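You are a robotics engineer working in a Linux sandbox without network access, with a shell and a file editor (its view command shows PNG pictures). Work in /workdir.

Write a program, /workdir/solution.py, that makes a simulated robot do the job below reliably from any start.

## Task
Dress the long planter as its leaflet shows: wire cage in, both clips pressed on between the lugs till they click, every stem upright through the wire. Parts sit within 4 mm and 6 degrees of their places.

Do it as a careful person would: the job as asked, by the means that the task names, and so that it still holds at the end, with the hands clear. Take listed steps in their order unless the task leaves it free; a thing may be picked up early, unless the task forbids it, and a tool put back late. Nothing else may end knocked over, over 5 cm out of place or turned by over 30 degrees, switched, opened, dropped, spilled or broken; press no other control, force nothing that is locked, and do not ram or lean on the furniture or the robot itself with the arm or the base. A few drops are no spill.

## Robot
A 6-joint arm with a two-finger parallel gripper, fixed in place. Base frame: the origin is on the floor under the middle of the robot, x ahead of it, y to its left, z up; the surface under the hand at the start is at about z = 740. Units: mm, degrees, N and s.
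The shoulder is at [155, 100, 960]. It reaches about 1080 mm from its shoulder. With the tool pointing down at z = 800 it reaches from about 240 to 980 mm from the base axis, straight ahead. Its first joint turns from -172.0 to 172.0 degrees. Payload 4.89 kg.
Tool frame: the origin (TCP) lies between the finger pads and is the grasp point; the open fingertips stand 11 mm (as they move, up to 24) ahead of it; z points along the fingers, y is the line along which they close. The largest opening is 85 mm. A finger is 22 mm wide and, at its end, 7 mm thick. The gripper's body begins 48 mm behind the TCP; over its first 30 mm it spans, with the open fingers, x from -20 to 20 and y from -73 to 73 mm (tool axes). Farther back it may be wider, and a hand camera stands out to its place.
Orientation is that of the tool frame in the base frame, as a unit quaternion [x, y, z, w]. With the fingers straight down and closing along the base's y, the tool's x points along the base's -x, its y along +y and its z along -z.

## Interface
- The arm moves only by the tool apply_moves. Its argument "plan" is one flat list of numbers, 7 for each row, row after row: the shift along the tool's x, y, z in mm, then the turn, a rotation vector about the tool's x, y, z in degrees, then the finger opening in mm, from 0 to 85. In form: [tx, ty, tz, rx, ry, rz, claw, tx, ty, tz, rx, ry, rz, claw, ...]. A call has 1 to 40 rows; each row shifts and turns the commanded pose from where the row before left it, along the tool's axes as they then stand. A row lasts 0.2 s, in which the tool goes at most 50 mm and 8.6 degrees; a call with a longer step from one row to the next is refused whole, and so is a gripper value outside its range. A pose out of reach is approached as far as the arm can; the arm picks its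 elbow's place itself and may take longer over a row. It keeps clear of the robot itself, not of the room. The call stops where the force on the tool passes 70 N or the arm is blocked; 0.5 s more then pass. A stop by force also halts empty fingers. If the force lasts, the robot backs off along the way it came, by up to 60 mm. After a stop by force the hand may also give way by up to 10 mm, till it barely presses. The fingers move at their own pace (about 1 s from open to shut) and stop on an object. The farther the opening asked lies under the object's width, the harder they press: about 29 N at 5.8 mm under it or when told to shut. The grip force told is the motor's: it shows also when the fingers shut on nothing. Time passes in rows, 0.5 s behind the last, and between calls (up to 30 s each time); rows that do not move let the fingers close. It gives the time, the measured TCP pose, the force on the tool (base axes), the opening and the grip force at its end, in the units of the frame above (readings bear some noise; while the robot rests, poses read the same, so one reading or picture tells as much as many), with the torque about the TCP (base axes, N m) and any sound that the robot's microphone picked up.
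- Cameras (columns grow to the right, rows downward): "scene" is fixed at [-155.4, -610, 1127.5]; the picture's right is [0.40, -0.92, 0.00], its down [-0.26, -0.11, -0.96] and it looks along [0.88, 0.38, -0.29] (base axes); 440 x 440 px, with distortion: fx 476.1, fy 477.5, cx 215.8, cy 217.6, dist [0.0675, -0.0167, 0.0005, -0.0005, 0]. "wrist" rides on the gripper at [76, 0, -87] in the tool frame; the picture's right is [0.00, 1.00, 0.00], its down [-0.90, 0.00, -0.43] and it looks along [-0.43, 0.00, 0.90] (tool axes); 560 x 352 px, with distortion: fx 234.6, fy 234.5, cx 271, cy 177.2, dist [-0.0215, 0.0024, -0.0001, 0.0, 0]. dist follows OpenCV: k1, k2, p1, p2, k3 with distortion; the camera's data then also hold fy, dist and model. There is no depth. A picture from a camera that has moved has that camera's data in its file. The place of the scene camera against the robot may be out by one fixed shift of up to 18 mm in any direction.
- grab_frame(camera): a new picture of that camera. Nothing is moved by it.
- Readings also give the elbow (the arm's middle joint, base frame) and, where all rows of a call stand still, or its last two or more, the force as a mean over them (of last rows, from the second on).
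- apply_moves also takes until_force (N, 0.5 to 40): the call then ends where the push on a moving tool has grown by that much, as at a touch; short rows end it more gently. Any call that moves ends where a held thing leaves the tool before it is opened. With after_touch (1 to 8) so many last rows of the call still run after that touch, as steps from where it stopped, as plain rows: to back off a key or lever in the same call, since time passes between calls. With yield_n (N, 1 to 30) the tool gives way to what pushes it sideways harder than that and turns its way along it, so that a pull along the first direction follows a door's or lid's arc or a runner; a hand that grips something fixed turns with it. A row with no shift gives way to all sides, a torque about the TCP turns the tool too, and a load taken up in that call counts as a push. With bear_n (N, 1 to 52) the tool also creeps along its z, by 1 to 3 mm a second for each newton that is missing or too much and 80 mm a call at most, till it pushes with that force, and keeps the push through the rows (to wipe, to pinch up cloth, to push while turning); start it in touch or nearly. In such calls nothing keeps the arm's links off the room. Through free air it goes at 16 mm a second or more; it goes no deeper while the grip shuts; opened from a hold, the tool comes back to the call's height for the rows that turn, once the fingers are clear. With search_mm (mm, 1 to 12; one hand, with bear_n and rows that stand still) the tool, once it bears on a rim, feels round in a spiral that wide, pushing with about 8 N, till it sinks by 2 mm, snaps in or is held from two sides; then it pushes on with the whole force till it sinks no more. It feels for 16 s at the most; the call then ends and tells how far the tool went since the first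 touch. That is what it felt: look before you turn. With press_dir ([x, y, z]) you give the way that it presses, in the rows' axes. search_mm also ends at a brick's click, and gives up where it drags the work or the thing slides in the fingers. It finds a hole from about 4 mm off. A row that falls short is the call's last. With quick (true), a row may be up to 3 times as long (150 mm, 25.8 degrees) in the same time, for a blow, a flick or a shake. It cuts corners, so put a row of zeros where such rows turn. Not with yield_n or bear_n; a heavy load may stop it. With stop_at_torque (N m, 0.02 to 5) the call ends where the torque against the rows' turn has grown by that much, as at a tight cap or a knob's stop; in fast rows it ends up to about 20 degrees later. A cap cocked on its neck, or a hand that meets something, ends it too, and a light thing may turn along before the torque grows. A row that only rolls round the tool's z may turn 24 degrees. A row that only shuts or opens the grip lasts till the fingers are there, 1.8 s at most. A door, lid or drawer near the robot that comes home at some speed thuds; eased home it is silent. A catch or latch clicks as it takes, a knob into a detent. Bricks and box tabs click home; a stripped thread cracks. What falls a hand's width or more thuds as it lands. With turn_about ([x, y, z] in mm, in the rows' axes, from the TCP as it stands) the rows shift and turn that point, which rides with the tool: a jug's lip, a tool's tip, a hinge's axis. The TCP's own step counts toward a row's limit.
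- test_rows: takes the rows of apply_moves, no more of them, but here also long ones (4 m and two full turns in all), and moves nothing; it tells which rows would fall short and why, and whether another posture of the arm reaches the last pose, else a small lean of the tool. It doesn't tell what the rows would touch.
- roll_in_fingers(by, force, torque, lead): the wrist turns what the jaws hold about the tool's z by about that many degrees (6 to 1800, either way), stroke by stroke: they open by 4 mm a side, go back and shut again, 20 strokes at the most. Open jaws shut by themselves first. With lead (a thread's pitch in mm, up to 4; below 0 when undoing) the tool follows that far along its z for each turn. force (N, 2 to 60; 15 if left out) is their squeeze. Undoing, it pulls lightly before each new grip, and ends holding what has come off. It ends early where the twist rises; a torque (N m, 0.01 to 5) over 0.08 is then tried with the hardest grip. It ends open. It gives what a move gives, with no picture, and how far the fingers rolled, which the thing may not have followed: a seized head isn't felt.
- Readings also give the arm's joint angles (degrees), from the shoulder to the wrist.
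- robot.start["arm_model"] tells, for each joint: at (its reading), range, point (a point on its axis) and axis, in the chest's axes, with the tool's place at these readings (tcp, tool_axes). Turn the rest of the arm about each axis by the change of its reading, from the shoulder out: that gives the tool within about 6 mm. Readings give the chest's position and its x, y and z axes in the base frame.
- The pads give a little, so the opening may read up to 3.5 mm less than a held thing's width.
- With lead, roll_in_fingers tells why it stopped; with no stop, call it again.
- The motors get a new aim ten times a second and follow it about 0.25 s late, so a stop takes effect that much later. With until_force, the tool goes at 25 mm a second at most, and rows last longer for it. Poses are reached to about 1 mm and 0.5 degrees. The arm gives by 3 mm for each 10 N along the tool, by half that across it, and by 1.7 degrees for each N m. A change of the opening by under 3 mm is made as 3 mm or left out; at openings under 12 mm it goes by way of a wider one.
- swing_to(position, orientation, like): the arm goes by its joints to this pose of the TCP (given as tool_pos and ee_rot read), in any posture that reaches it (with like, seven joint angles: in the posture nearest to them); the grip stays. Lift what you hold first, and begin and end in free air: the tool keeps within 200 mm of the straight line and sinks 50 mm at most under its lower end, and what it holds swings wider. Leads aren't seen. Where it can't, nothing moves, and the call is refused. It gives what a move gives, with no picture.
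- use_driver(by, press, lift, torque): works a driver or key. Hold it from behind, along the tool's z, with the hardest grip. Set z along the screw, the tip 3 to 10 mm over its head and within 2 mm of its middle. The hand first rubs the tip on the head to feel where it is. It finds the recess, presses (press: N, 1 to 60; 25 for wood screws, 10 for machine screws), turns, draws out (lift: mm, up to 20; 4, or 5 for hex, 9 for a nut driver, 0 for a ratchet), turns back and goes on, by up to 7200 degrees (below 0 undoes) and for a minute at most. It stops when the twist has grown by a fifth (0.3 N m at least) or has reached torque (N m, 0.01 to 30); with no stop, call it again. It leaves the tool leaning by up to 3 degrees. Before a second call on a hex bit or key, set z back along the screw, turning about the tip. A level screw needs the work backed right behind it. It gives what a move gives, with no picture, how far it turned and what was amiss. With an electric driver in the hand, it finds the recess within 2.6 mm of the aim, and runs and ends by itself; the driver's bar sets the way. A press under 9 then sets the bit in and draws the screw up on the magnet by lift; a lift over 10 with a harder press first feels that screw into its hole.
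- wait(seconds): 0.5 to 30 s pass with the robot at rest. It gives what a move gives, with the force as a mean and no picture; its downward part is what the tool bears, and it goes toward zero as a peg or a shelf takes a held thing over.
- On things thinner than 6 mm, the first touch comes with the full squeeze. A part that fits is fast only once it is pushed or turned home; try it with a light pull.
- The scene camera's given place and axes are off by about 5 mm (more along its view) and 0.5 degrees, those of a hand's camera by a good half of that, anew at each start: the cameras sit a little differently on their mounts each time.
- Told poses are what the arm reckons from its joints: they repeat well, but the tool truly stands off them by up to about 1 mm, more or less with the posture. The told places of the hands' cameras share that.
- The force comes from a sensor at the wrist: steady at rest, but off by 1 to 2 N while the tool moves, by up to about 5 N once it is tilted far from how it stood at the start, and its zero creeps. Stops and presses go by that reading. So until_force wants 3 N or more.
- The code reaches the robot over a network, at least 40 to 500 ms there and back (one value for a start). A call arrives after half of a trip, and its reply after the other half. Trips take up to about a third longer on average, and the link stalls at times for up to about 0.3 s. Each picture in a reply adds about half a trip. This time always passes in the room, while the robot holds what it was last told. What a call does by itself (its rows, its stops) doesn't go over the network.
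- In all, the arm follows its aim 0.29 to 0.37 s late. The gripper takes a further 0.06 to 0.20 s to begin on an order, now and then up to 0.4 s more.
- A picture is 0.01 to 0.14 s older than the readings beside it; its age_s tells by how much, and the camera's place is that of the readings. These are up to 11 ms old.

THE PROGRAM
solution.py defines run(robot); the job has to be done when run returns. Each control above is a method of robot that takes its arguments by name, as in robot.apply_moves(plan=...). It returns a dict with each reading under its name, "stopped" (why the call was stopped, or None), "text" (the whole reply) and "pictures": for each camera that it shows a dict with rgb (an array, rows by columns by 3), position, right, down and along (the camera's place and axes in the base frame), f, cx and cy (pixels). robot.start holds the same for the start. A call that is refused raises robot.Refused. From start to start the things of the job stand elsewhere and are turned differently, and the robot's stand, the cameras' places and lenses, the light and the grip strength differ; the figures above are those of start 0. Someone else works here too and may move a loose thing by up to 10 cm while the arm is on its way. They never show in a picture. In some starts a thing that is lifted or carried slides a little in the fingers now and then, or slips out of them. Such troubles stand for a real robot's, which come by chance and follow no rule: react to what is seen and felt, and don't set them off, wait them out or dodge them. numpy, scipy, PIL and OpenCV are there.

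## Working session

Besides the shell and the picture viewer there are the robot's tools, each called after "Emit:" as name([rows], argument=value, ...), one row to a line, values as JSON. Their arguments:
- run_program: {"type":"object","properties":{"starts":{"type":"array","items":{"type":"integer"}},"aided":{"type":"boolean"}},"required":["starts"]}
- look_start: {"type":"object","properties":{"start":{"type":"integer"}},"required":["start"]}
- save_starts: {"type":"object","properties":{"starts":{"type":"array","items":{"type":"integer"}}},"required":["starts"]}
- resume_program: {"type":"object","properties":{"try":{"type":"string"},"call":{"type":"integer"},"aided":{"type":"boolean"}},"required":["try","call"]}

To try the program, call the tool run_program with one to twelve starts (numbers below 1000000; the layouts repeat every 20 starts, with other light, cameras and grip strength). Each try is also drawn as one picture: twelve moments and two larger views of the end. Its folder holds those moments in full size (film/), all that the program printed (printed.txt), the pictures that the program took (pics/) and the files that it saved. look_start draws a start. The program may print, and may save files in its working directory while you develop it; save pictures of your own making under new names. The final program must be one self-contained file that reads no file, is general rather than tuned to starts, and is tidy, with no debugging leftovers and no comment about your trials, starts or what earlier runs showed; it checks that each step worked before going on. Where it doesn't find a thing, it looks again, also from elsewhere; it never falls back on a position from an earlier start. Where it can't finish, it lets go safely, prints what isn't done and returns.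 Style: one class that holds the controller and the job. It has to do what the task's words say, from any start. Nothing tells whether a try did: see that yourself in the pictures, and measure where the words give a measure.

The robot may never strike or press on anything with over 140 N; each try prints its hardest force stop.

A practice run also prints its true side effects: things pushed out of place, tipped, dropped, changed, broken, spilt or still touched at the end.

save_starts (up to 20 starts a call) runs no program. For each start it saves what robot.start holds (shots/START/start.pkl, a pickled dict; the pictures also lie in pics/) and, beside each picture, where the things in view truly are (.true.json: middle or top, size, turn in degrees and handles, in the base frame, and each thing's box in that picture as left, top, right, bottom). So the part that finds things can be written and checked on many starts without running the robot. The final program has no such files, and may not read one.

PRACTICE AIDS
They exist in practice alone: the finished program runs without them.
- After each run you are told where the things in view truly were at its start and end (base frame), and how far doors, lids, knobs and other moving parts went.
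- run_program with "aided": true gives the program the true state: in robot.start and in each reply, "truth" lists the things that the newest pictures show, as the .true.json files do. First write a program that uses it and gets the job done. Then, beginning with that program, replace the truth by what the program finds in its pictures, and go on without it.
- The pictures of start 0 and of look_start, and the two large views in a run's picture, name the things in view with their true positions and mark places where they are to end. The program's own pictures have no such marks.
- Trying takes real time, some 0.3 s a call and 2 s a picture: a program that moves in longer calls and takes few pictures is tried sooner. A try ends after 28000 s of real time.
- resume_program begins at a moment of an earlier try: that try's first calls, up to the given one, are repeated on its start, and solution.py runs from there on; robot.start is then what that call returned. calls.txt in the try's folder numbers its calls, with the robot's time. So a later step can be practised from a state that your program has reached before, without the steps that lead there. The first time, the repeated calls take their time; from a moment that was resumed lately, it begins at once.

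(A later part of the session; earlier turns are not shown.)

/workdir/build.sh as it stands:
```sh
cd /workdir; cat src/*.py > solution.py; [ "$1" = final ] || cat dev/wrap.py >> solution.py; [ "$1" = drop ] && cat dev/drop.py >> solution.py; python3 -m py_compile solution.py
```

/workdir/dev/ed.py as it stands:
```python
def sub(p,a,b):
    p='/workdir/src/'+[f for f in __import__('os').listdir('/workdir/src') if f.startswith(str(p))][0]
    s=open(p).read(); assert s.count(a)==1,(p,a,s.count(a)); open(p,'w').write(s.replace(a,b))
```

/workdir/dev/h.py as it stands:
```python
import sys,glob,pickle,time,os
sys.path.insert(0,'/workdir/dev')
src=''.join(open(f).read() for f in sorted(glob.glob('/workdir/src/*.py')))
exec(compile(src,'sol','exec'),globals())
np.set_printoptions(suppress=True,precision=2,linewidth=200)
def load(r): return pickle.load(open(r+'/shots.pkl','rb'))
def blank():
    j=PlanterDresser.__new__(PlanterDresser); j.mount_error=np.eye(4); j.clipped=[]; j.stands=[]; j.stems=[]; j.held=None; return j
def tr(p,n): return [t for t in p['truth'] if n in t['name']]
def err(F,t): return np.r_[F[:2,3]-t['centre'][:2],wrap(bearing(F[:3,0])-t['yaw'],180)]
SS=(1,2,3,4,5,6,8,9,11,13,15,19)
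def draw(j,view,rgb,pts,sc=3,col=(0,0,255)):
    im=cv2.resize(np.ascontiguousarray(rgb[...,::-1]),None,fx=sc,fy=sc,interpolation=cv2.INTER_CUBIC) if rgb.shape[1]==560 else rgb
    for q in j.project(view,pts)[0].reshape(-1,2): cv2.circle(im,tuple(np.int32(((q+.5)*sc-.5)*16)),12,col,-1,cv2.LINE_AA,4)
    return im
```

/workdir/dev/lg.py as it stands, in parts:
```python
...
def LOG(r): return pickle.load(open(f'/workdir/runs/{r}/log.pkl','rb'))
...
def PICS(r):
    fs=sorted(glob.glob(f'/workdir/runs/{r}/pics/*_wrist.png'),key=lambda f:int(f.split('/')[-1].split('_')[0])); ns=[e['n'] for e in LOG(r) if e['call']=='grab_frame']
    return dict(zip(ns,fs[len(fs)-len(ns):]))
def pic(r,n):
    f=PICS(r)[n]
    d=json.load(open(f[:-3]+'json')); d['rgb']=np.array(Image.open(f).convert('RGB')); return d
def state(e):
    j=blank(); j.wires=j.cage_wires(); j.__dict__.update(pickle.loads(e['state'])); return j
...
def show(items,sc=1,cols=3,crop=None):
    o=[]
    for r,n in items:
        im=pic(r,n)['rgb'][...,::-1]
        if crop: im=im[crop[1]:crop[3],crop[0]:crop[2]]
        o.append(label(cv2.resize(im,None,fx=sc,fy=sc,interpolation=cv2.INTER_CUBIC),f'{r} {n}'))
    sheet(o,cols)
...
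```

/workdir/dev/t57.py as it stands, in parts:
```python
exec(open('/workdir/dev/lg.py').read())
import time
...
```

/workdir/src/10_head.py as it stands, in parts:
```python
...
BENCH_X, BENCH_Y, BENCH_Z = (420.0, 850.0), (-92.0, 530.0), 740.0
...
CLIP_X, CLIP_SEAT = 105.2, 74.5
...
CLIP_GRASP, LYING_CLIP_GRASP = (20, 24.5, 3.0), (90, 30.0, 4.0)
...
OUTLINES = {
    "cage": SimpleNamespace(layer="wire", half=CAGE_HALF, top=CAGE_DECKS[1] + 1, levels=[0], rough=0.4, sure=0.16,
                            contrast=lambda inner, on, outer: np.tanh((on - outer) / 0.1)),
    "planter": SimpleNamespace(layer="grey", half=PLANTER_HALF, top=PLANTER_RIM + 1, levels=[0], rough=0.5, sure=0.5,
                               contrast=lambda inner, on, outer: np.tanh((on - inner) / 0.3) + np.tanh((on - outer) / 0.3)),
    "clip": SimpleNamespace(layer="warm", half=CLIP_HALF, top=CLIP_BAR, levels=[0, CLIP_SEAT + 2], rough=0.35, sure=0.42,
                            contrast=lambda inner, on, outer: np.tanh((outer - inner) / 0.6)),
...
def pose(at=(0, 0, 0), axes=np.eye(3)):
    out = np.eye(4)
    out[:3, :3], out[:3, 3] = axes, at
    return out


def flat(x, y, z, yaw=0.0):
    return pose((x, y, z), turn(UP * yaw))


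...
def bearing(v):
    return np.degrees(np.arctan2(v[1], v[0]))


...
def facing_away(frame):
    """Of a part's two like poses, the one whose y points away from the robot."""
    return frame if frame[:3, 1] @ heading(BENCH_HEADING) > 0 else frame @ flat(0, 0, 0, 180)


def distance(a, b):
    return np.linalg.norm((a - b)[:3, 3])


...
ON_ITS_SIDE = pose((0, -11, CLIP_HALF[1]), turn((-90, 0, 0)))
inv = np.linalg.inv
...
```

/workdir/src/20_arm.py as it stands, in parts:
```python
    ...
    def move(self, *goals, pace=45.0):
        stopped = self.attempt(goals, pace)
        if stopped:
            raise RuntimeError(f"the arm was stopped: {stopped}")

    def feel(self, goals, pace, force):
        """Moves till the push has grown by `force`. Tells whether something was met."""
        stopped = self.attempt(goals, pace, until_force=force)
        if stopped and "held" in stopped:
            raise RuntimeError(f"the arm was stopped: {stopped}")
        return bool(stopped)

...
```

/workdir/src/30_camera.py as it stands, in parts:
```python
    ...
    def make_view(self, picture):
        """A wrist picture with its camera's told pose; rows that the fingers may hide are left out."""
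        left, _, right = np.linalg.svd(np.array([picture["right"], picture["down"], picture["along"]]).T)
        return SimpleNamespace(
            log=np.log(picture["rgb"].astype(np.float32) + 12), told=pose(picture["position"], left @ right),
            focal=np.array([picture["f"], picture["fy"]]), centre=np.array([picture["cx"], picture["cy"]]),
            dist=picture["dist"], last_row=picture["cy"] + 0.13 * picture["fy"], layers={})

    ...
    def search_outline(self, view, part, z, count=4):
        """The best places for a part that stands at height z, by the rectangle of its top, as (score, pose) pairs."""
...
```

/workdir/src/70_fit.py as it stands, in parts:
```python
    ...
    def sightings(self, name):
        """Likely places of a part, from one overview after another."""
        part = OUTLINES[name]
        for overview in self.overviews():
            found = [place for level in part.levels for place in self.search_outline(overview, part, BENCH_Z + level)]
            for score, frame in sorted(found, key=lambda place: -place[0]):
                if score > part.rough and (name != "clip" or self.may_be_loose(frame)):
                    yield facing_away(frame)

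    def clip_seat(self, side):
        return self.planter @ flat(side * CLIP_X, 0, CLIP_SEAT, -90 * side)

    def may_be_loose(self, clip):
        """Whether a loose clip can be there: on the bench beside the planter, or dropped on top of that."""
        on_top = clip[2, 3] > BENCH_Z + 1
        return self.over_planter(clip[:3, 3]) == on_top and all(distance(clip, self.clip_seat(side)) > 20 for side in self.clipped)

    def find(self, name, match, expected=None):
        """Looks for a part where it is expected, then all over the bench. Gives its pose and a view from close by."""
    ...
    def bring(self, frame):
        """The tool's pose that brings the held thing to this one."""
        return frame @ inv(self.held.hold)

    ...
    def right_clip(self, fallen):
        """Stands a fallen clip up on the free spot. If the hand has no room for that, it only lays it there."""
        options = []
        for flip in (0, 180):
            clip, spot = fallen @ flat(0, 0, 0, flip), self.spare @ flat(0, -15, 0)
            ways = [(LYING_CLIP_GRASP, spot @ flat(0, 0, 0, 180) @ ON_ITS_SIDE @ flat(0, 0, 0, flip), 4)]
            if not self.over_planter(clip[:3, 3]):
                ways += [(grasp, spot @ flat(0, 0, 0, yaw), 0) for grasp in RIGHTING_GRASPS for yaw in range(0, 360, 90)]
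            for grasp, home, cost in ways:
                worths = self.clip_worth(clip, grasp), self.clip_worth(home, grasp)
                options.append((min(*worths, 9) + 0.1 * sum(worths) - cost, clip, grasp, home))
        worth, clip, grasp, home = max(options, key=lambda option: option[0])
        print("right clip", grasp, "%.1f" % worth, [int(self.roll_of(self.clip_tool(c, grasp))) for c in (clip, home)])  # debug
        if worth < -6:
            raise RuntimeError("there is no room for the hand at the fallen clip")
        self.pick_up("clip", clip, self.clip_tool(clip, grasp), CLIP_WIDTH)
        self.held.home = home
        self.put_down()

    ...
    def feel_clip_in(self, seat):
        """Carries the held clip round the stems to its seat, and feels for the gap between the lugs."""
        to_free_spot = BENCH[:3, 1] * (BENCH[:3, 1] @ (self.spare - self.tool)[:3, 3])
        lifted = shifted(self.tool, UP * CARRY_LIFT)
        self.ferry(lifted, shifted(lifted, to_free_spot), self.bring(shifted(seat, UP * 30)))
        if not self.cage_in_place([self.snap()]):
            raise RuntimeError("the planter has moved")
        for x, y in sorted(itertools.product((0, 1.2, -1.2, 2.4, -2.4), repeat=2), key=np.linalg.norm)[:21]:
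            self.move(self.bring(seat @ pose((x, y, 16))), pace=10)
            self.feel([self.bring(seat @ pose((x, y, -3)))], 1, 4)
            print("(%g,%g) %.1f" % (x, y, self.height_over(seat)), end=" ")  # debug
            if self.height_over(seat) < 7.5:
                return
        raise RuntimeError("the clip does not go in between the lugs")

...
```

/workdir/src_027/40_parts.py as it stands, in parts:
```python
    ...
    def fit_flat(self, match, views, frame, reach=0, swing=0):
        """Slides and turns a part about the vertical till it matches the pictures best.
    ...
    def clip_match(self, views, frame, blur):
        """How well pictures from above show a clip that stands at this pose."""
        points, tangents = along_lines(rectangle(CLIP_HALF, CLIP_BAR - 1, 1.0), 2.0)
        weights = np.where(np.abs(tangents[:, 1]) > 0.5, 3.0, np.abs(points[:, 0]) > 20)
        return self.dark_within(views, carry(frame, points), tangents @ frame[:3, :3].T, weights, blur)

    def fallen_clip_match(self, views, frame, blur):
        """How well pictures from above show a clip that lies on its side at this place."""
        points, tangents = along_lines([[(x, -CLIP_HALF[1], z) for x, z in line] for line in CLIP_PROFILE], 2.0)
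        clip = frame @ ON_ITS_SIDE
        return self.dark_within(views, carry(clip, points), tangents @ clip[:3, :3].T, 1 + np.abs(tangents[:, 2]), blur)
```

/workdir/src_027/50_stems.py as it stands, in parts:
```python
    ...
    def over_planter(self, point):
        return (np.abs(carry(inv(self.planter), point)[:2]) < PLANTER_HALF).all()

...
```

Emit:
run_program(starts=[72,73,74,75,76,77,78,79], aided=true)

```text
start 72: the program ran to its end; ended at 514 s after 210 calls; force stops 0; side effects: none; picture: runs/028_start72/film.png
truly, at the start (base frame, mm): long planter middle [633.0, -330.0, 783.0], turned -143.0 degrees; wire cage middle [505.0, -204.0, 790.0], turned -137.0 degrees; tall pink dahlia middle [728.0, -49.0, 845.0], turned -133.0 degrees; tall orange ranunculus middle [775.0, -93.0, 833.0], turned -133.0 degrees; tall orange ranunculus middle [422.0, -500.0, 833.0], turned -135.0 degrees; tall green sprig middle [825.0, -140.0, 845.0], turned -133.0 degrees; tall green sprig middle [470.0, -549.0, 845.0], turned -135.0 degrees; short white ranunculus middle [798.0, -196.0, 819.0], turned -133.0 degrees; short white ranunculus middle [527.0, -519.0, 819.0], turned -135.0 degrees; short white ranunculus middle [756.0, -156.0, 819.0], turned -133.0 degrees; short white ranunculus middle [486.0, -478.0, 819.0], turned -135.0 degrees; short red rose middle [713.0, -116.0, 813.0], turned -133.0 degrees; short red rose middle [445.0, -436.0, 813.0], turned -135.0 degrees; short red rose middle [671.0, -76.0, 813.0], turned -133.0 degrees; short red rose middle [404.0, -395.0, 813.0], turned -135.0 degrees; rim clip middle [625.0, -23.0, 756.0], turned -41.0 degrees
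truly, at the end (base frame, mm): long planter middle [633.0, -330.0, 783.0], turned -143.0 degrees; wire cage middle [632.0, -329.0, 796.0], turned -143.0 degrees; tall pink dahlia middle [729.0, -49.0, 845.0], turned -133.0 degrees; tall orange ranunculus middle [775.0, -93.0, 833.0], turned -133.0 degrees; tall orange ranunculus middle [422.0, -500.0, 833.0], turned -135.0 degrees; tall green sprig middle [825.0, -140.0, 845.0], turned -133.0 degrees; tall green sprig middle [470.0, -549.0, 845.0], turned -135.0 degrees; short white ranunculus middle [798.0, -195.0, 819.0], turned -133.0 degrees; short white ranunculus middle [527.0, -519.0, 819.0], turned -135.0 degrees; short white ranunculus middle [756.0, -156.0, 819.0], turned -133.0 degrees; short white ranunculus middle [486.0, -478.0, 819.0], turned -135.0 degrees; short red rose middle [713.0, -116.0, 813.0], turned -133.0 degrees; short red rose middle [445.0, -436.0, 813.0], turned -135.0 degrees; short red rose middle [673.0, -74.0, 813.0], turned -133.0 degrees; short red rose middle [404.0, -395.0, 813.0], turned -135.0 degrees; rim clip middle [599.0, -221.0, 795.0], turned -151.0 degrees
CAP 210 calls 513.4 cpu 99 real 637

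start 73: the program ran to its end; ended at 266 s after 119 calls; force stops 0; side effects: none; picture: runs/028_start73/film.png
truly, at the start (base frame, mm): long planter middle [612.0, -322.0, 783.0], turned -134.0 degrees; wire cage middle [505.0, -199.0, 790.0], turned -138.0 degrees; tall pink dahlia middle [752.0, -101.0, 845.0], turned -140.0 degrees; tall orange ranunculus middle [793.0, -150.0, 833.0], turned -140.0 degrees; tall orange ranunculus middle [411.0, -470.0, 833.0], turned -136.0 degrees; tall green sprig middle [836.0, -202.0, 845.0], turned -140.0 degrees; tall green sprig middle [458.0, -518.0, 845.0], turned -136.0 degrees; short white ranunculus middle [803.0, -255.0, 819.0], turned -140.0 degrees; short white ranunculus middle [515.0, -489.0, 819.0], turned -136.0 degrees; short white ranunculus middle [766.0, -210.0, 819.0], turned -140.0 degrees; short white ranunculus middle [475.0, -448.0, 819.0], turned -136.0 degrees; short red rose middle [729.0, -165.0, 813.0], turned -140.0 degrees; short red rose middle [434.0, -406.0, 813.0], turned -136.0 degrees; short red rose middle [691.0, -121.0, 813.0], turned -140.0 degrees; short red rose middle [393.0, -364.0, 813.0], turned -136.0 degrees; rim clip middle [659.0, -44.0, 756.0], turned -40.0 degrees
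truly, at the end (base frame, mm): long planter middle [612.0, -322.0, 783.0], turned -134.0 degrees; wire cage middle [613.0, -321.0, 796.0], turned -134.0 degrees; tall pink dahlia middle [759.0, -99.0, 845.0], turned -143.0 degrees; tall orange ranunculus middle [798.0, -151.0, 833.0], turned -143.0 degrees; tall orange ranunculus middle [411.0, -470.0, 833.0], turned -136.0 degrees; tall green sprig middle [839.0, -205.0, 846.0], turned -143.0 degrees; tall green sprig middle [458.0, -518.0, 845.0], turned -136.0 degrees; short white ranunculus middle [804.0, -257.0, 819.0], turned -143.0 degrees; short white ranunculus middle [515.0, -489.0, 819.0], turned -136.0 degrees; short white ranunculus middle [769.0, -211.0, 819.0], turned -143.0 degrees; short white ranunculus middle [475.0, -448.0, 819.0], turned -136.0 degrees; short red rose middle [735.0, -165.0, 813.0], turned -143.0 degrees; short red rose middle [434.0, -406.0, 813.0], turned -136.0 degrees; short red rose middle [699.0, -118.0, 813.0], turned -143.0 degrees; short red rose middle [393.0, -364.0, 813.0], turned -136.0 degrees; rim clip middle [645.0, -47.0, 747.0], turned 157.0 degrees
Not done: the second clip; finding the planter; all stems. 119 calls 265.8 cpu 58 real 396

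start 74: the program ran to its end; ended at 315 s after 139 calls; force stops 0; side effects: none; picture: runs/028_start74/film.png
truly, at the start (base frame, mm): long planter middle [648.0, -320.0, 783.0], turned -142.0 degrees; wire cage middle [512.0, -204.0, 790.0], turned -134.0 degrees; tall pink dahlia middle [747.0, -71.0, 845.0], turned -138.0 degrees; tall orange ranunculus middle [790.0, -119.0, 833.0], turned -138.0 degrees; tall orange ranunculus middle [456.0, -497.0, 833.0], turned -140.0 degrees; tall green sprig middle [836.0, -170.0, 845.0], turned -138.0 degrees; tall green sprig middle [500.0, -548.0, 845.0], turned -140.0 degrees; short white ranunculus middle [804.0, -223.0, 819.0], turned -138.0 degrees; short white ranunculus middle [558.0, -523.0, 819.0], turned -140.0 degrees; short white ranunculus middle [765.0, -180.0, 819.0], turned -138.0 degrees; short white ranunculus middle [521.0, -479.0, 819.0], turned -140.0 degrees; short red rose middle [727.0, -137.0, 813.0], turned -138.0 degrees; short red rose middle [483.0, -435.0, 813.0], turned -140.0 degrees; short red rose middle [688.0, -94.0, 813.0], turned -138.0 degrees; short red rose middle [445.0, -390.0, 813.0], turned -140.0 degrees; rim clip middle [630.0, -30.0, 756.0], turned -33.0 degrees
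truly, at the end (base frame, mm): long planter middle [648.0, -320.0, 783.0], turned -142.0 degrees; wire cage middle [648.0, -319.0, 796.0], turned -142.0 degrees; tall pink dahlia middle [747.0, -71.0, 845.0], turned -138.0 degrees; tall orange ranunculus middle [790.0, -119.0, 833.0], turned -138.0 degrees; tall orange ranunculus middle [456.0, -497.0, 833.0], turned -140.0 degrees; tall green sprig middle [836.0, -170.0, 845.0], turned -138.0 degrees; tall green sprig middle [500.0, -548.0, 845.0], turned -140.0 degrees; short white ranunculus middle [804.0, -223.0, 819.0], turned -138.0 degrees; short white ranunculus middle [558.0, -523.0, 819.0], turned -140.0 degrees; short white ranunculus middle [765.0, -180.0, 819.0], turned -138.0 degrees; short white ranunculus middle [521.0, -479.0, 819.0], turned -140.0 degrees; short red rose middle [727.0, -137.0, 813.0], turned -138.0 degrees; short red rose middle [483.0, -435.0, 813.0], turned -140.0 degrees; short red rose middle [688.0, -94.0, 813.0], turned -138.0 degrees; short red rose middle [445.0, -390.0, 813.0], turned -140.0 degrees; rim clip middle [556.0, -355.0, 835.0], turned -121.0 degrees
Not done: the first clip; the second clip; finding the planter; all stems. 139 calls 315.1 cpu 52 real 457

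start 75: the program ran to its end; ended at 299 s after 119 calls; force stops 0; side effects: none; picture: runs/028_start75/film.png
truly, at the start (base frame, mm): long planter middle [624.0, -302.0, 783.0], turned -130.0 degrees; wire cage middle [518.0, -195.0, 790.0], turned -138.0 degrees; tall pink dahlia middle [734.0, -69.0, 845.0], turned -129.0 degrees; tall orange ranunculus middle [784.0, -109.0, 833.0], turned -129.0 degrees; tall orange ranunculus middle [429.0, -490.0, 833.0], turned -130.0 degrees; tall green sprig middle [837.0, -152.0, 845.0], turned -129.0 degrees; tall green sprig middle [481.0, -533.0, 845.0], turned -130.0 degrees; short white ranunculus middle [814.0, -210.0, 819.0], turned -129.0 degrees; short white ranunculus middle [535.0, -499.0, 819.0], turned -130.0 degrees; short white ranunculus middle [769.0, -174.0, 819.0], turned -129.0 degrees; short white ranunculus middle [490.0, -462.0, 819.0], turned -130.0 degrees; short red rose middle [724.0, -137.0, 813.0], turned -129.0 degrees; short red rose middle [446.0, -424.0, 813.0], turned -130.0 degrees; short red rose middle [679.0, -100.0, 813.0], turned -129.0 degrees; short red rose middle [401.0, -387.0, 813.0], turned -130.0 degrees; rim clip middle [655.0, -17.0, 756.0], turned -52.0 degrees
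truly, at the end (base frame, mm): long planter middle [624.0, -302.0, 783.0], turned -130.0 degrees; wire cage middle [625.0, -302.0, 796.0], turned -129.0 degrees; tall pink dahlia middle [734.0, -69.0, 845.0], turned -129.0 degrees; tall orange ranunculus middle [784.0, -109.0, 833.0], turned -129.0 degrees; tall orange ranunculus middle [429.0, -490.0, 833.0], turned -130.0 degrees; tall green sprig middle [837.0, -152.0, 845.0], turned -129.0 degrees; tall green sprig middle [481.0, -533.0, 845.0], turned -130.0 degrees; short white ranunculus middle [814.0, -210.0, 819.0], turned -129.0 degrees; short white ranunculus middle [535.0, -499.0, 819.0], turned -130.0 degrees; short white ranunculus middle [769.0, -174.0, 819.0], turned -129.0 degrees; short white ranunculus middle [490.0, -462.0, 819.0], turned -130.0 degrees; short red rose middle [724.0, -137.0, 813.0], turned -129.0 degrees; short red rose middle [446.0, -424.0, 813.0], turned -130.0 degrees; short red rose middle [679.0, -100.0, 813.0], turned -129.0 degrees; short red rose middle [401.0, -387.0, 813.0], turned -130.0 degrees; rim clip middle [646.0, -7.0, 747.0], turned -84.0 degrees
Not done: the second clip; finding the planter; all stems. 119 calls 298.3 cpu 54 real 409

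start 76: the program ran to its end; ended at 443 s after 210 calls; force stops 0; side effects: none; picture: runs/028_start76/film.png
truly, at the start (base frame, mm): long planter middle [634.0, -311.0, 783.0], turned -130.0 degrees; wire cage middle [504.0, -195.0, 790.0], turned -131.0 degrees; tall pink dahlia middle [780.0, -78.0, 845.0], turned -136.0 degrees; tall orange ranunculus middle [824.0, -124.0, 833.0], turned -136.0 degrees; tall orange ranunculus middle [468.0, -529.0, 833.0], turned -134.0 degrees; tall green sprig middle [871.0, -173.0, 845.0], turned -136.0 degrees; tall green sprig middle [517.0, -576.0, 845.0], turned -134.0 degrees; short white ranunculus middle [842.0, -228.0, 819.0], turned -136.0 degrees; short white ranunculus middle [573.0, -545.0, 819.0], turned -134.0 degrees; short white ranunculus middle [802.0, -186.0, 819.0], turned -136.0 degrees; short white ranunculus middle [531.0, -505.0, 819.0], turned -134.0 degrees; short red rose middle [761.0, -144.0, 813.0], turned -136.0 degrees; short red rose middle [489.0, -465.0, 813.0], turned -134.0 degrees; short red rose middle [721.0, -103.0, 813.0], turned -136.0 degrees; short red rose middle [447.0, -425.0, 813.0], turned -134.0 degrees; rim clip middle [638.0, -1.0, 756.0], turned -44.0 degrees
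truly, at the end (base frame, mm): long planter middle [634.0, -311.0, 783.0], turned -130.0 degrees; wire cage middle [634.0, -311.0, 796.0], turned -130.0 degrees; tall pink dahlia middle [780.0, -78.0, 845.0], turned -136.0 degrees; tall orange ranunculus middle [824.0, -124.0, 833.0], turned -136.0 degrees; tall orange ranunculus middle [468.0, -529.0, 833.0], turned -134.0 degrees; tall green sprig middle [871.0, -173.0, 845.0], turned -136.0 degrees; tall green sprig middle [517.0, -576.0, 845.0], turned -134.0 degrees; short white ranunculus middle [842.0, -228.0, 819.0], turned -136.0 degrees; short white ranunculus middle [573.0, -545.0, 819.0], turned -134.0 degrees; short white ranunculus middle [802.0, -186.0, 819.0], turned -136.0 degrees; short white ranunculus middle [531.0, -505.0, 819.0], turned -134.0 degrees; short red rose middle [761.0, -144.0, 813.0], turned -136.0 degrees; short red rose middle [489.0, -465.0, 813.0], turned -134.0 degrees; short red rose middle [721.0, -103.0, 813.0], turned -136.0 degrees; short red rose middle [447.0, -425.0, 813.0], turned -134.0 degrees; rim clip middle [566.0, -391.0, 831.0], turned -130.0 degrees
CAP 210 calls 442.9 cpu 106 real 593

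start 77: the program ran to its end; ended at 380 s after 210 calls; force stops 0; side effects: fp clip1 is still touched; picture: runs/028_start77/film.png
truly, at the start (base frame, mm): long planter middle [656.0, -317.0, 783.0], turned -134.0 degrees; wire cage middle [497.0, -195.0, 790.0], turned -135.0 degrees; tall pink dahlia middle [724.0, -42.0, 845.0], turned -138.0 degrees; tall orange ranunculus middle [767.0, -89.0, 833.0], turned -138.0 degrees; tall orange ranunculus middle [423.0, -481.0, 833.0], turned -129.0 degrees; tall green sprig middle [813.0, -140.0, 845.0], turned -138.0 degrees; tall green sprig middle [476.0, -524.0, 845.0], turned -129.0 degrees; short white ranunculus middle [782.0, -193.0, 819.0], turned -138.0 degrees; short white ranunculus middle [529.0, -489.0, 819.0], turned -129.0 degrees; short white ranunculus middle [743.0, -151.0, 819.0], turned -138.0 degrees; short white ranunculus middle [484.0, -452.0, 819.0], turned -129.0 degrees; short red rose middle [704.0, -107.0, 813.0], turned -138.0 degrees; short red rose middle [439.0, -415.0, 813.0], turned -129.0 degrees; short red rose middle [665.0, -64.0, 813.0], turned -138.0 degrees; short red rose middle [394.0, -379.0, 813.0], turned -129.0 degrees; rim clip middle [629.0, -7.0, 756.0], turned -44.0 degrees
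truly, at the end (base frame, mm): long planter middle [656.0, -317.0, 783.0], turned -134.0 degrees; wire cage middle [657.0, -317.0, 796.0], turned -134.0 degrees; tall pink dahlia middle [724.0, -42.0, 845.0], turned -138.0 degrees; tall orange ranunculus middle [767.0, -89.0, 833.0], turned -138.0 degrees; tall orange ranunculus middle [423.0, -481.0, 833.0], turned -129.0 degrees; tall green sprig middle [813.0, -140.0, 845.0], turned -138.0 degrees; tall green sprig middle [476.0, -524.0, 845.0], turned -129.0 degrees; short white ranunculus middle [782.0, -193.0, 819.0], turned -138.0 degrees; short white ranunculus middle [529.0, -489.0, 819.0], turned -129.0 degrees; short white ranunculus middle [743.0, -151.0, 819.0], turned -138.0 degrees; short white ranunculus middle [484.0, -452.0, 819.0], turned -129.0 degrees; short red rose middle [704.0, -107.0, 813.0], turned -138.0 degrees; short red rose middle [439.0, -415.0, 813.0], turned -129.0 degrees; short red rose middle [665.0, -64.0, 813.0], turned -138.0 degrees; short red rose middle [394.0, -379.0, 813.0], turned -129.0 degrees; rim clip middle [570.0, -388.0, 829.0], turned 90.0 degrees
[0.46 0.2 0.70] (0,0) 15.9 (0,1.2) 16.2 (0,-1.2) 15.7 (1.2,0) 15.8 (-1.2,0) 15.8 (1.2,1.2) 16.2 (1.2,-1.2) 15.7 (-1.2,1.2) 15.9 CAP 210 calls 379.5 cpu 47 real 570

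start 78: the program ran to its end; ended at 318 s after 150 calls; force stops 0; side effects: none; picture: runs/028_start78/film.png
truly, at the start (base frame, mm): long planter middle [628.0, -301.0, 783.0], turned -140.0 degrees; wire cage middle [517.0, -204.0, 790.0], turned -136.0 degrees; tall pink dahlia middle [733.0, -53.0, 845.0], turned -136.0 degrees; tall orange ranunculus middle [778.0, -99.0, 833.0], turned -136.0 degrees; tall orange ranunculus middle [471.0, -511.0, 833.0], turned -121.0 degrees; tall green sprig middle [826.0, -147.0, 845.0], turned -136.0 degrees; tall green sprig middle [528.0, -547.0, 845.0], turned -122.0 degrees; short white ranunculus middle [797.0, -202.0, 819.0], turned -136.0 degrees; short white ranunculus middle [576.0, -504.0, 819.0], turned -121.0 degrees; short white ranunculus middle [756.0, -161.0, 819.0], turned -135.0 degrees; short white ranunculus middle [527.0, -474.0, 819.0], turned -121.0 degrees; short red rose middle [716.0, -119.0, 813.0], turned -136.0 degrees; short red rose middle [477.0, -444.0, 813.0], turned -121.0 degrees; short red rose middle [675.0, -78.0, 813.0], turned -136.0 degrees; short red rose middle [428.0, -413.0, 813.0], turned -121.0 degrees; rim clip middle [638.0, -36.0, 756.0], turned -46.0 degrees
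truly, at the end (base frame, mm): long planter middle [628.0, -301.0, 783.0], turned -140.0 degrees; wire cage middle [628.0, -300.0, 796.0], turned -140.0 degrees; tall pink dahlia middle [733.0, -53.0, 845.0], turned -136.0 degrees; tall orange ranunculus middle [778.0, -99.0, 833.0], turned -136.0 degrees; tall orange ranunculus middle [471.0, -511.0, 833.0], turned -121.0 degrees; tall green sprig middle [826.0, -147.0, 845.0], turned -136.0 degrees; tall green sprig middle [528.0, -547.0, 845.0], turned -122.0 degrees; short white ranunculus middle [797.0, -202.0, 819.0], turned -136.0 degrees; short white ranunculus middle [576.0, -504.0, 819.0], turned -121.0 degrees; short white ranunculus middle [756.0, -161.0, 819.0], turned -135.0 degrees; short white ranunculus middle [527.0, -474.0, 819.0], turned -121.0 degrees; short red rose middle [716.0, -119.0, 813.0], turned -136.0 degrees; short red rose middle [477.0, -444.0, 813.0], turned -121.0 degrees; short red rose middle [675.0, -78.0, 813.0], turned -136.0 degrees; short red rose middle [428.0, -413.0, 813.0], turned -121.0 degrees; rim clip middle [708.0, -233.0, 831.0], turned 41.0 degrees
CAP 150 calls 318.3 cpu 51 real 455

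start 79: the program ran to its end; ended at 312 s after 139 calls; force stops 0; side effects: none; picture: runs/028_start79/film.png
truly, at the start (base frame, mm): long planter middle [618.0, -306.0, 783.0], turned -131.0 degrees; wire cage middle [500.0, -194.0, 790.0], turned -135.0 degrees; tall pink dahlia middle [760.0, -104.0, 845.0], turned -136.0 degrees; tall orange ranunculus middle [804.0, -151.0, 833.0], turned -136.0 degrees; tall orange ranunculus middle [401.0, -467.0, 833.0], turned -132.0 degrees; tall green sprig middle [852.0, -200.0, 845.0], turned -136.0 degrees; tall green sprig middle [451.0, -512.0, 845.0], turned -132.0 degrees; short white ranunculus middle [822.0, -254.0, 819.0], turned -136.0 degrees; short white ranunculus middle [506.0, -479.0, 819.0], turned -132.0 degrees; short white ranunculus middle [782.0, -213.0, 819.0], turned -136.0 degrees; short white ranunculus middle [462.0, -441.0, 819.0], turned -131.0 degrees; short red rose middle [742.0, -170.0, 813.0], turned -136.0 degrees; short red rose middle [419.0, -402.0, 813.0], turned -132.0 degrees; short red rose middle [701.0, -129.0, 813.0], turned -136.0 degrees; short red rose middle [375.0, -364.0, 813.0], turned -132.0 degrees; rim clip middle [685.0, -56.0, 756.0], turned -61.0 degrees
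truly, at the end (base frame, mm): long planter middle [606.0, -301.0, 783.0], turned -137.0 degrees; wire cage middle [607.0, -301.0, 796.0], turned -137.0 degrees; tall pink dahlia middle [760.0, -104.0, 845.0], turned -136.0 degrees; tall orange ranunculus middle [804.0, -151.0, 833.0], turned -136.0 degrees; tall orange ranunculus middle [401.0, -467.0, 833.0], turned -132.0 degrees; tall green sprig middle [852.0, -200.0, 845.0], turned -136.0 degrees; tall green sprig middle [451.0, -512.0, 845.0], turned -132.0 degrees; short white ranunculus middle [822.0, -254.0, 819.0], turned -136.0 degrees; short white ranunculus middle [506.0, -479.0, 819.0], turned -132.0 degrees; short white ranunculus middle [782.0, -213.0, 819.0], turned -136.0 degrees; short white ranunculus middle [462.0, -441.0, 819.0], turned -131.0 degrees; short red rose middle [742.0, -170.0, 813.0], turned -136.0 degrees; short red rose middle [419.0, -402.0, 813.0], turned -132.0 degrees; short red rose middle [701.0, -129.0, 813.0], turned -136.0 degrees; short red rose middle [375.0, -364.0, 813.0], turned -132.0 degrees; rim clip middle [529.0, -374.0, 830.0], turned -137.0 degrees
Not done: the first clip; the second clip; finding the planter; all stems. 139 calls 312.2 cpu 49 real 472
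```

```bash
cd /workdir; cat > dev/t58.py <<'E'
exec(open('/workdir/dev/lg.py').read())
items=[]
for r in sys.argv[1:]:
    L=LOG(r); print('==',r)
    t=open(f'/workdir/runs/{r}/out.txt').read(); t=t[t.find('DROP'):]
    t=t.replace('\nfind clip',' |').replace('\nfind planter','\nP').replace('the arm was stopped: forced drop','').replace('the second clip','2nd').replace('the first clip','1st')
    print('\n'.join(x[:230] for x in t.split('\n') if x)[:1100])
    for w in [e['n'] for e in L if e['call']=='wait']:
        n=next((e['n'] for e in L if e['n']>w and e['call']=='grab_frame'),None)
        if n: items.append((r,n))
show(items,1.15,4,(100,30,460,260))
E
python3 dev/t58.py 028_start7{2,3,4,5,6,7,8,9}
```

```text
== 028_start72
DROP at 151/546 [433. 306. 783.] 1st: 
P 0.68 0.3 | 0.56 5.0
[0.43 1.0 0.64] (0,0) 6.4 pressed 1 -0.3 [ 2.4 -0.9  1.4]
P 0.67 0.1 | 0.61 1.7
right clip (-60, 28.0, 0.3) 10.6 [60, -92] | 0.55 1.5
DROP at 200/349 [566. 257. 841.] 2nd: 
P 0.67 0.2 | 0.41 9.8 | 0.39 11.3 | 0.06 9.3 | 0.19 6.0 | 0.28 8.0 | 0.29 6.3 | 0.43 4.1
2nd: the clip has moved
P 0.67 0.2 | 0.41 9.9 | 0.38 11.1 | 0.06 12.1 | 0.27 9.1 | 0.30 2.4 | 0.44 2.5
2nd: the clip has moved
P 0.67 0.2 | 0.40 8.1 | 0.39 11.0 | 0.08 7.2 | 0.06 10.9 | 0.43 15.4
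2nd: the clip has moved
P 0.66 0.1 | 0.41 8.1 | 0.40 11.2 | 0.06 10.7 | 0.29 10.3
CAP
== 028_start73
DROP at 60/541 [463. 412. 798.] 1st: 
P 0.77 0.3 | 0.69 4.6
[0.59 0.5 0.78] (0,0) 1.2 pressed 1 -0.2 [-0.4  0.5  0.4]
P 0.78 0.3 | 0.64 2.4
right clip (60, 28.0, 0.3) -23.4 [12, -3]
2nd: there is no room for the hand at the fallen clip
P 0.77 0.3 | 0.63 2.2
right clip (60, 28.0, 0.3) -23.4 [12, -3]
2nd: there is no room for the hand at the fallen clip
P 0.77 0.3 | 0.64 2.1
right clip (60, 28.0, 0.3) -23.9 [12, -3]
2nd: there is no room for the hand at the fallen clip
P 0.77 0.3 | 0.64 2.1
right clip (60, 28.0, 0.3) -23.3 [12, -3]
2nd: there is no room for the hand at the fallen clip
P 0.77 0.3 | 0.65 1.8
right clip (60, 28.0, 0.3) -23.4 [12, -3]
2nd: there is no room for the hand at the fallen clip
P 0.78 0.1 | 0.63 2.0
right clip (60, 28.0, 0.3) -23.4 [12, -3]
2nd: there is no room for the hand at the fallen clip
Not done: 2nd; finding the planter; all stems.
== 028_start74
DROP at 498/532 [643. 141. 846.] 1st: 
P 0.70 0.4 | 0.62 3.2
[0.39 0.6 0.62] 1st: the arm fell short of a pose
P 0.71 0.3 | 0.62 3.5
[0.40 0.6 0.57] 1st: the arm fell short of a pose
P 0.70 0.3 | 0.61 3.6
[0.40 0.5 0.64] 1st: the arm fell short of a pose
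P 0.71 0.1 | 0.61 3.8
[0.39 0.5 0.67] 1st: the arm fell short of a pose
P 0.70 0.4 | 0.62 2.2
[0.39 0.5 0.66] 1st: the arm fell short of a pose
Not done: 1st; 2nd; finding the planter; all stems.
== 028_start75
DROP at 61/554 [451. 464. 796.] 1st: 
P 0.73 0.2 | 0.61 3.7
[0.54 0.4 0.79] (0,0) 0.2 pressed 1 -0.9 [-2.   2.1  1.8]
P 0.71 0.2 | 0.60 5.9
right clip (60, 28.0, 0.3) -9.9 [-57, -2]
2nd: there is no room for the hand at the fallen clip
P 0.72 0.4 | 0.60 6.3
right clip (60, 28.0, 0.3) -10.5 [-57, -2]
2nd: there is no room for the hand at the fallen clip
P 0.72 0.2 | 0.60 6.0
right clip (60, 28.0, 0.3) -11.0 [-57, -2]
2nd: there is no room for the hand at the fallen clip
P 0.72 0.2 | 0.61 6.0
right clip (60, 28.0, 0.3) -9.8 [-57, -2]
2nd: there is no room for the hand at the fallen clip
P 0.72 0.2 | 0.59 6.2
right clip (60, 28.0, 0.3) -10.3 [-57, -2]
2nd: there is no room for the hand at the fallen clip
P 0.72 0.2 | 0.60 6.0
right clip (60, 28.0, 0.3) -11.0 [-57, -2]
2nd: there is no room for the hand at the fallen clip
Not done: 2nd; finding the planter; all stems.
== 028_start76
DROP at 429/573 [552. 175. 834.] 1st: 
P 0.80 0.4 | 0.63 2.2
[0.65 0.4 0.86] (0,0) 3.2 pressed 1 2.1 [ 0.1  3.1 -1.5]
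P 0.75 0.1 | 0.67 4.0
DROP at 504/504 [660. 332. 845.] 2nd: 
P 0.69 0.4 | 0.37 2.9 | 0.40 2.1 | 0.18 12.0 | 0.17 8.2 | 0.06 9.2 | 0.37 6.5 | 0.39 3.2 | 0.10 7.8 | 0.33 4.8 | 0.36 6.9
2nd: the clip is not to be found
P 0.70 0.5 | 0.40 0.9 | 0.39 1.8 | 0.18 9.8 | 0.12 6.6 | 0.06 10.9 | 0.39 6.6 | 0.40 7.1 | 0.11 13.8 | 0.36 2.7 | 0.38 7.2 | 0.22 8.0
2nd: the clip is not to be found
P 0.69 0.2 | 0.38 0.7 | 0.41 1.8 | 0.17 9.5 | 0.06 15.0 | 0.38 6.6 | 0.38 4.6 | 0.16 13.5 | 0.35 1.4 | 0.39 6.9
2nd: the clip is not to be found
P 0.70 0.3 | 0.39 0.7 | 0.39 2.2 | 0.17 13.7 | 0.18 10.2 | 0.38 6.6 | 0.42 8.4
2nd: the clip has moved
CAP
== 028_start77
DROP at 551/578 [668. 142. 848.] 1st: 
P 0.75 0.2 | 0.64 4.5
[0.48 0.2 0.75] (0,0) 17.0 (0,1.2) 17.1 (0,-1.2) 17.2 (1.2,0) 17.3 (-1.2,0) 16.9 (1.2,1.2) 17.2 (1.2,-1.2) 16.1 (-1.2,1.2) 16.6 (-1.2,-1.2) 16.5 (0,2.4) 16.6 (0,-2.4) 16.4 (2.4,0) 16.2 (-2.4,0) 16.1 (1.2,2.4) 16.8 (1.2,-2.4) 15.8 
P 0.78 0.1 | 0.64 5.2
[0.47 0.3 0.76] (0,0) 16.0 (0,1.2) 16.6 (0,-1.2) 15.8 (1.2,0) 16.2 (-1.2,0) 16.2 (1.2,1.2) 16.1 (1.2,-1.2) 16.2 (-1.2,1.2) 16.4 (-1.2,-1.2) 16.2 (0,2.4) 16.3 (0,-2.4) 15.8 (2.4,0) 15.9 (-2.4,0) 16.2 (1.2,2.4) 16.3 (1.2,-2.4) 15.9 
P 0.77 0.2 | 0.64 5.6
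[0.46 0.2 0.70] (0,0) 15.9 (0,1.2) 16.2 (0,-1.2) 15.7 (1.2,0) 15.8 (-1.2,0) 15.8 (1.2,1.2) 16.2 (1.2,-1.2) 15.7 (-1.2,1.2) 15.9 CAP
== 028_start78
DROP at 174/522 [440. 309. 784.] 1st: 
P 0.75 0.2 | 0.62 4.9
[0.57 0.8 0.75] (0,0) 1.1 pressed 1 -0.4 [ 0.2 -0.2  0.7]
P 0.76 0.3 | 0.63 2.3
right clip (45, 24.5, -2.8) 10.9 [-2, 0] | 0.63 1.0
DROP at 292/338 [633. 315. 861.] 2nd: 
P 0.70 0.7 | 0.63 2.0 | 0.62 1.9
[0.48 0.7 0.54] (0,0) 10.2 (0,1.2) 12.2 (0,-1.2) 0.9 pressed 1 -0.5 [-4.8 -1.1  3.3]
P 0.85 0.2
CAP
== 028_start79
DROP at 536/540 [660. 117. 848.] 1st: 
P 0.71 0.7 | 0.69 4.3
[0.48 0.4 0.50] 1st: the arm fell short of a pose
P 0.71 0.3 | 0.69 4.8
[0.46 0.5 0.51] 1st: the arm fell short of a pose
P 0.73 0.4 | 0.68 5.4
[0.47 0.1 0.52] 1st: the arm fell short of a pose
P 0.71 5.2 | 0.69 3.3
[0.51 0.3 0.56] 1st: the arm fell short of a pose
P 0.70 3.1 | 0.69 4.7
[0.49 0.2 0.51] 1st: the arm fell short of a pose
Not done: 1st; 2nd; finding the planter; all stems.
```

View /workdir/v/a.png

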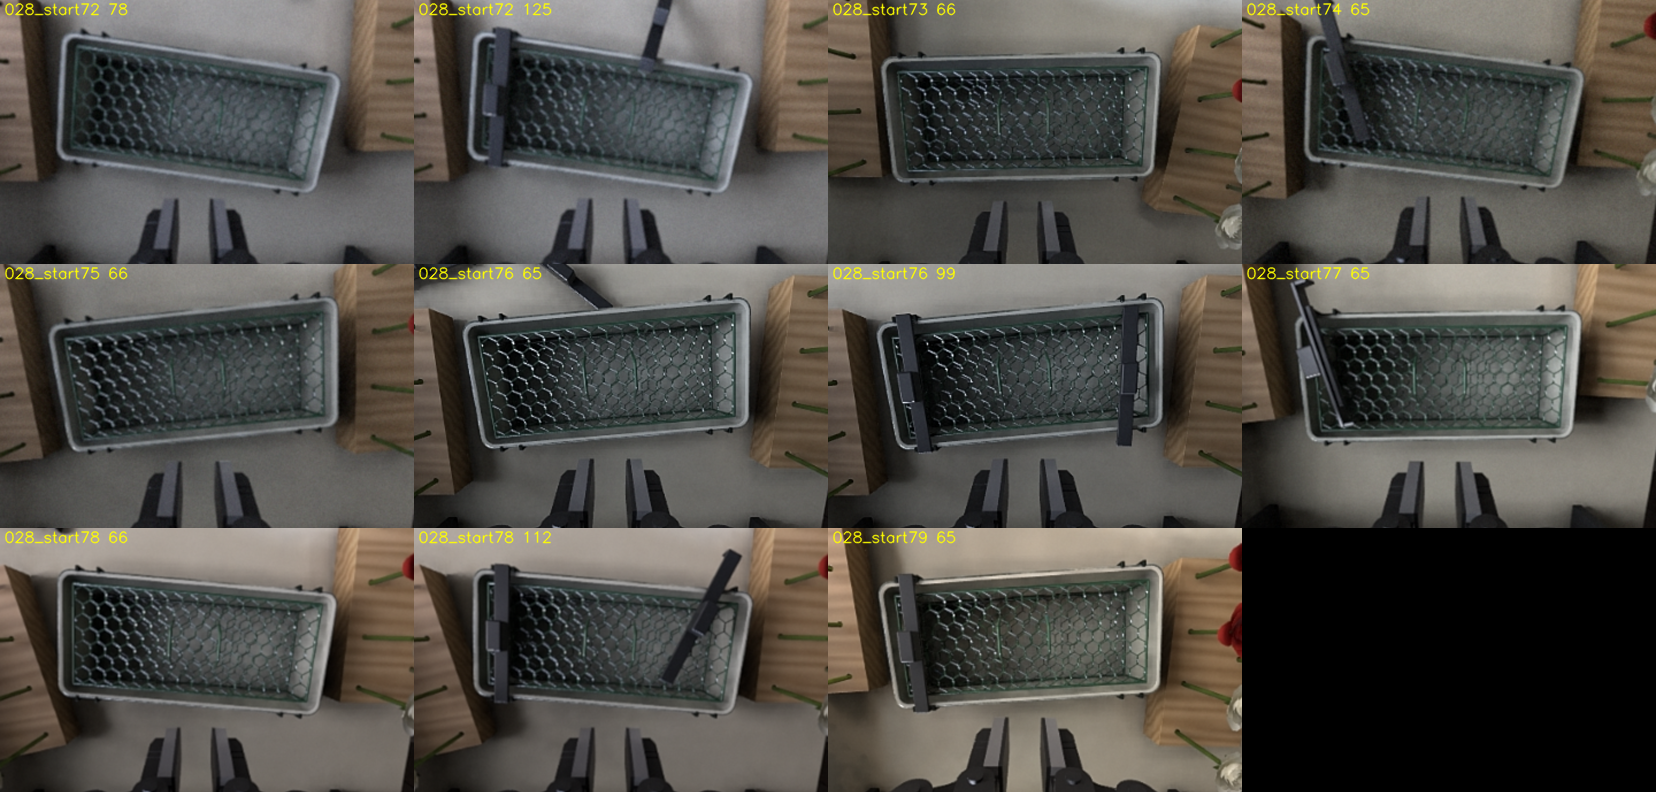

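```bash
cd /workdir; cat > /tmp/e.py <<'E'
exec(open('/workdir/dev/ed.py').read())
sub(70,'''            found = [place for level in part.levels for place in self.search_outline(overview, part, BENCH_Z + level)]
            for score, frame in sorted(found, key=lambda place: -place[0]):
                if score > part.rough and (name != "clip" or self.may_be_loose(frame)):
                    yield facing_away(frame)
''','''            for level in part.levels:
                for score, frame in self.search_outline(overview, part, BENCH_Z + level):
                    if score > part.rough and (name != "clip" or self.may_be_loose(frame)):
                        yield facing_away(frame)
''')
sub(70,'''        """Whether a loose clip can be there: on the bench beside the planter, or dropped on top of that."""
        on_top = clip[2, 3] > BENCH_Z + 1
        return self.over_planter(clip[:3, 3]) == on_top and all(distance(clip, self.clip_seat(side)) > 20 for side in self.clipped)
''','''        """Whether a loose clip can be there: on the bench beside the planter, or dropped across its top."""
        if clip[2, 3] < BENCH_Z + 1:
            return not self.over_planter(clip[:3, 3])
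        across = abs(clip[:3, 0] @ self.planter[:3, 1]) > 0.3
        return across and self.over_planter(clip[:3, 3]) and all(distance(clip, self.clip_seat(side)) > 25 for side in self.clipped)
''')
sub(10,'levels=[0, CLIP_SEAT + 2]','levels=[CLIP_SEAT + 2, 0]')
sub(70,'''            ways = [(LYING_CLIP_GRASP, spot @ flat(0, 0, 0, 180) @ ON_ITS_SIDE @ flat(0, 0, 0, flip), 4)]
''','''            ways = [(LYING_CLIP_GRASP, spot @ flat(0, 0, 0, yaw) @ ON_ITS_SIDE @ flat(0, 0, 0, flip), 4) for yaw in (180, 120, 240)]
''')
sub(70,'''            self.move(self.bring(seat @ pose((x, y, 16))), pace=10)
''','''            if self.feel([self.bring(seat @ pose((x, y, 16)))], 10, 6):
                break
''')
E
python3 /tmp/e.py; sh build.sh; cat > dev/t57.py <<'E'
exec(open('/workdir/dev/lg.py').read())
def trial(r,n):
    L=LOG(r); j=state(L[n-1]); v=j.make_view(pic(r,n)); part=OUTLINES['clip']
    m=max(e['n'] for e in L if e['n']<n and 'snap<look<find<locate_pl' in e['where']); c=j.make_view(pic(r,m))
    def scores(views, frame, blur):
        return [j.clip_match(views, frame, blur), j.fallen_clip_match(views, frame, blur), j.fallen_clip_match(views, frame @ flat(0, 0, 0, 180), blur)]
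    o=''
    for score,frame in j.search_outline(v,part,BENCH_Z+part.levels[0]):
        if score<.25 or not j.may_be_loose(frame): continue
        f,s=j.fit_flat(lambda *a:max(scores(*a)),[c],frame,8,3)
        l=inv(j.planter)@f
        o+=' | %.2f %s %.0f %s'%(score,l[:2,3].round(),bearing(l[:3,0]),np.round(scores([c],f,.7),2))
    if o: print(r,n,j.clipped,o)
k=0
for r in sorted(glob.glob('/workdir/runs/02[5678]_start*')):
    r=r.split('/')[-1]; L=LOG(r); ns=[e['n'] for i,e in enumerate(L) if 'snap<look<overviews<sightings<find<take_clip' in e['where'] and 'locate_pl' in L[i-2]['where']]
    for n in ns[:2 if r<'027' else 4]:
        trial(r,n); k+=1
print(k)
E
python3 dev/t57.py
```

```text
026_start56 51 []  | 0.41 [93. -4.] -117 [0.25 0.03 0.06]
026_start60 51 []  | 0.40 [119. -11.] -92 [0.31 0.13 0.07]
027_start66 128 [1]  | 0.72 [-105.    0.] 89 [0.55 0.32 0.14]
027_start68 99 [1]  | 0.61 [-105.  -31.] -126 [0.18 0.36 0.53]
027_start69 114 [1]  | 0.47 [-106.   -0.] -91 [0.52 0.15 0.33]
027_start70 116 [1]  | 0.74 [-105.    0.] 90 [0.53 0.28 0.11]
027_start71 120 [1]  | 0.74 [-105.   -0.] 90 [0.54 0.31 0.11]
028_start74 67 []  | 0.48 [ 92. -33.] 118 [0.39 0.14 0.11]
028_start74 82 []  | 0.47 [ 91. -33.] 118 [0.38 0.18 0.13]
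028_start76 101 [1]  | 0.64 [-97.  10.] 86 [0.62 0.22 0.11]
028_start77 67 []  | 0.53 [101.  -8.] 105 [ 0.4  -0.11 -0.09]
028_start77 126 []  | 0.55 [88. -4.] 114 [0.43 0.08 0.13]
028_start77 185 []  | 0.51 [88. -4.] 115 [0.39 0.05 0.09]
028_start78 114 [1]  | 0.67 [-84. -31.] -112 [0.62 0.13 0.1 ]
028_start79 67 []  | 0.40 [81.  5.] -114 [0.3  0.13 0.09]
028_start79 82 []  | 0.45 [96. -0.] -91 [0.2  0.28 0.38]
028_start79 97 []  | 0.41 [98.  0.] -97 [0.28 0.13 0.2 ]
112
```

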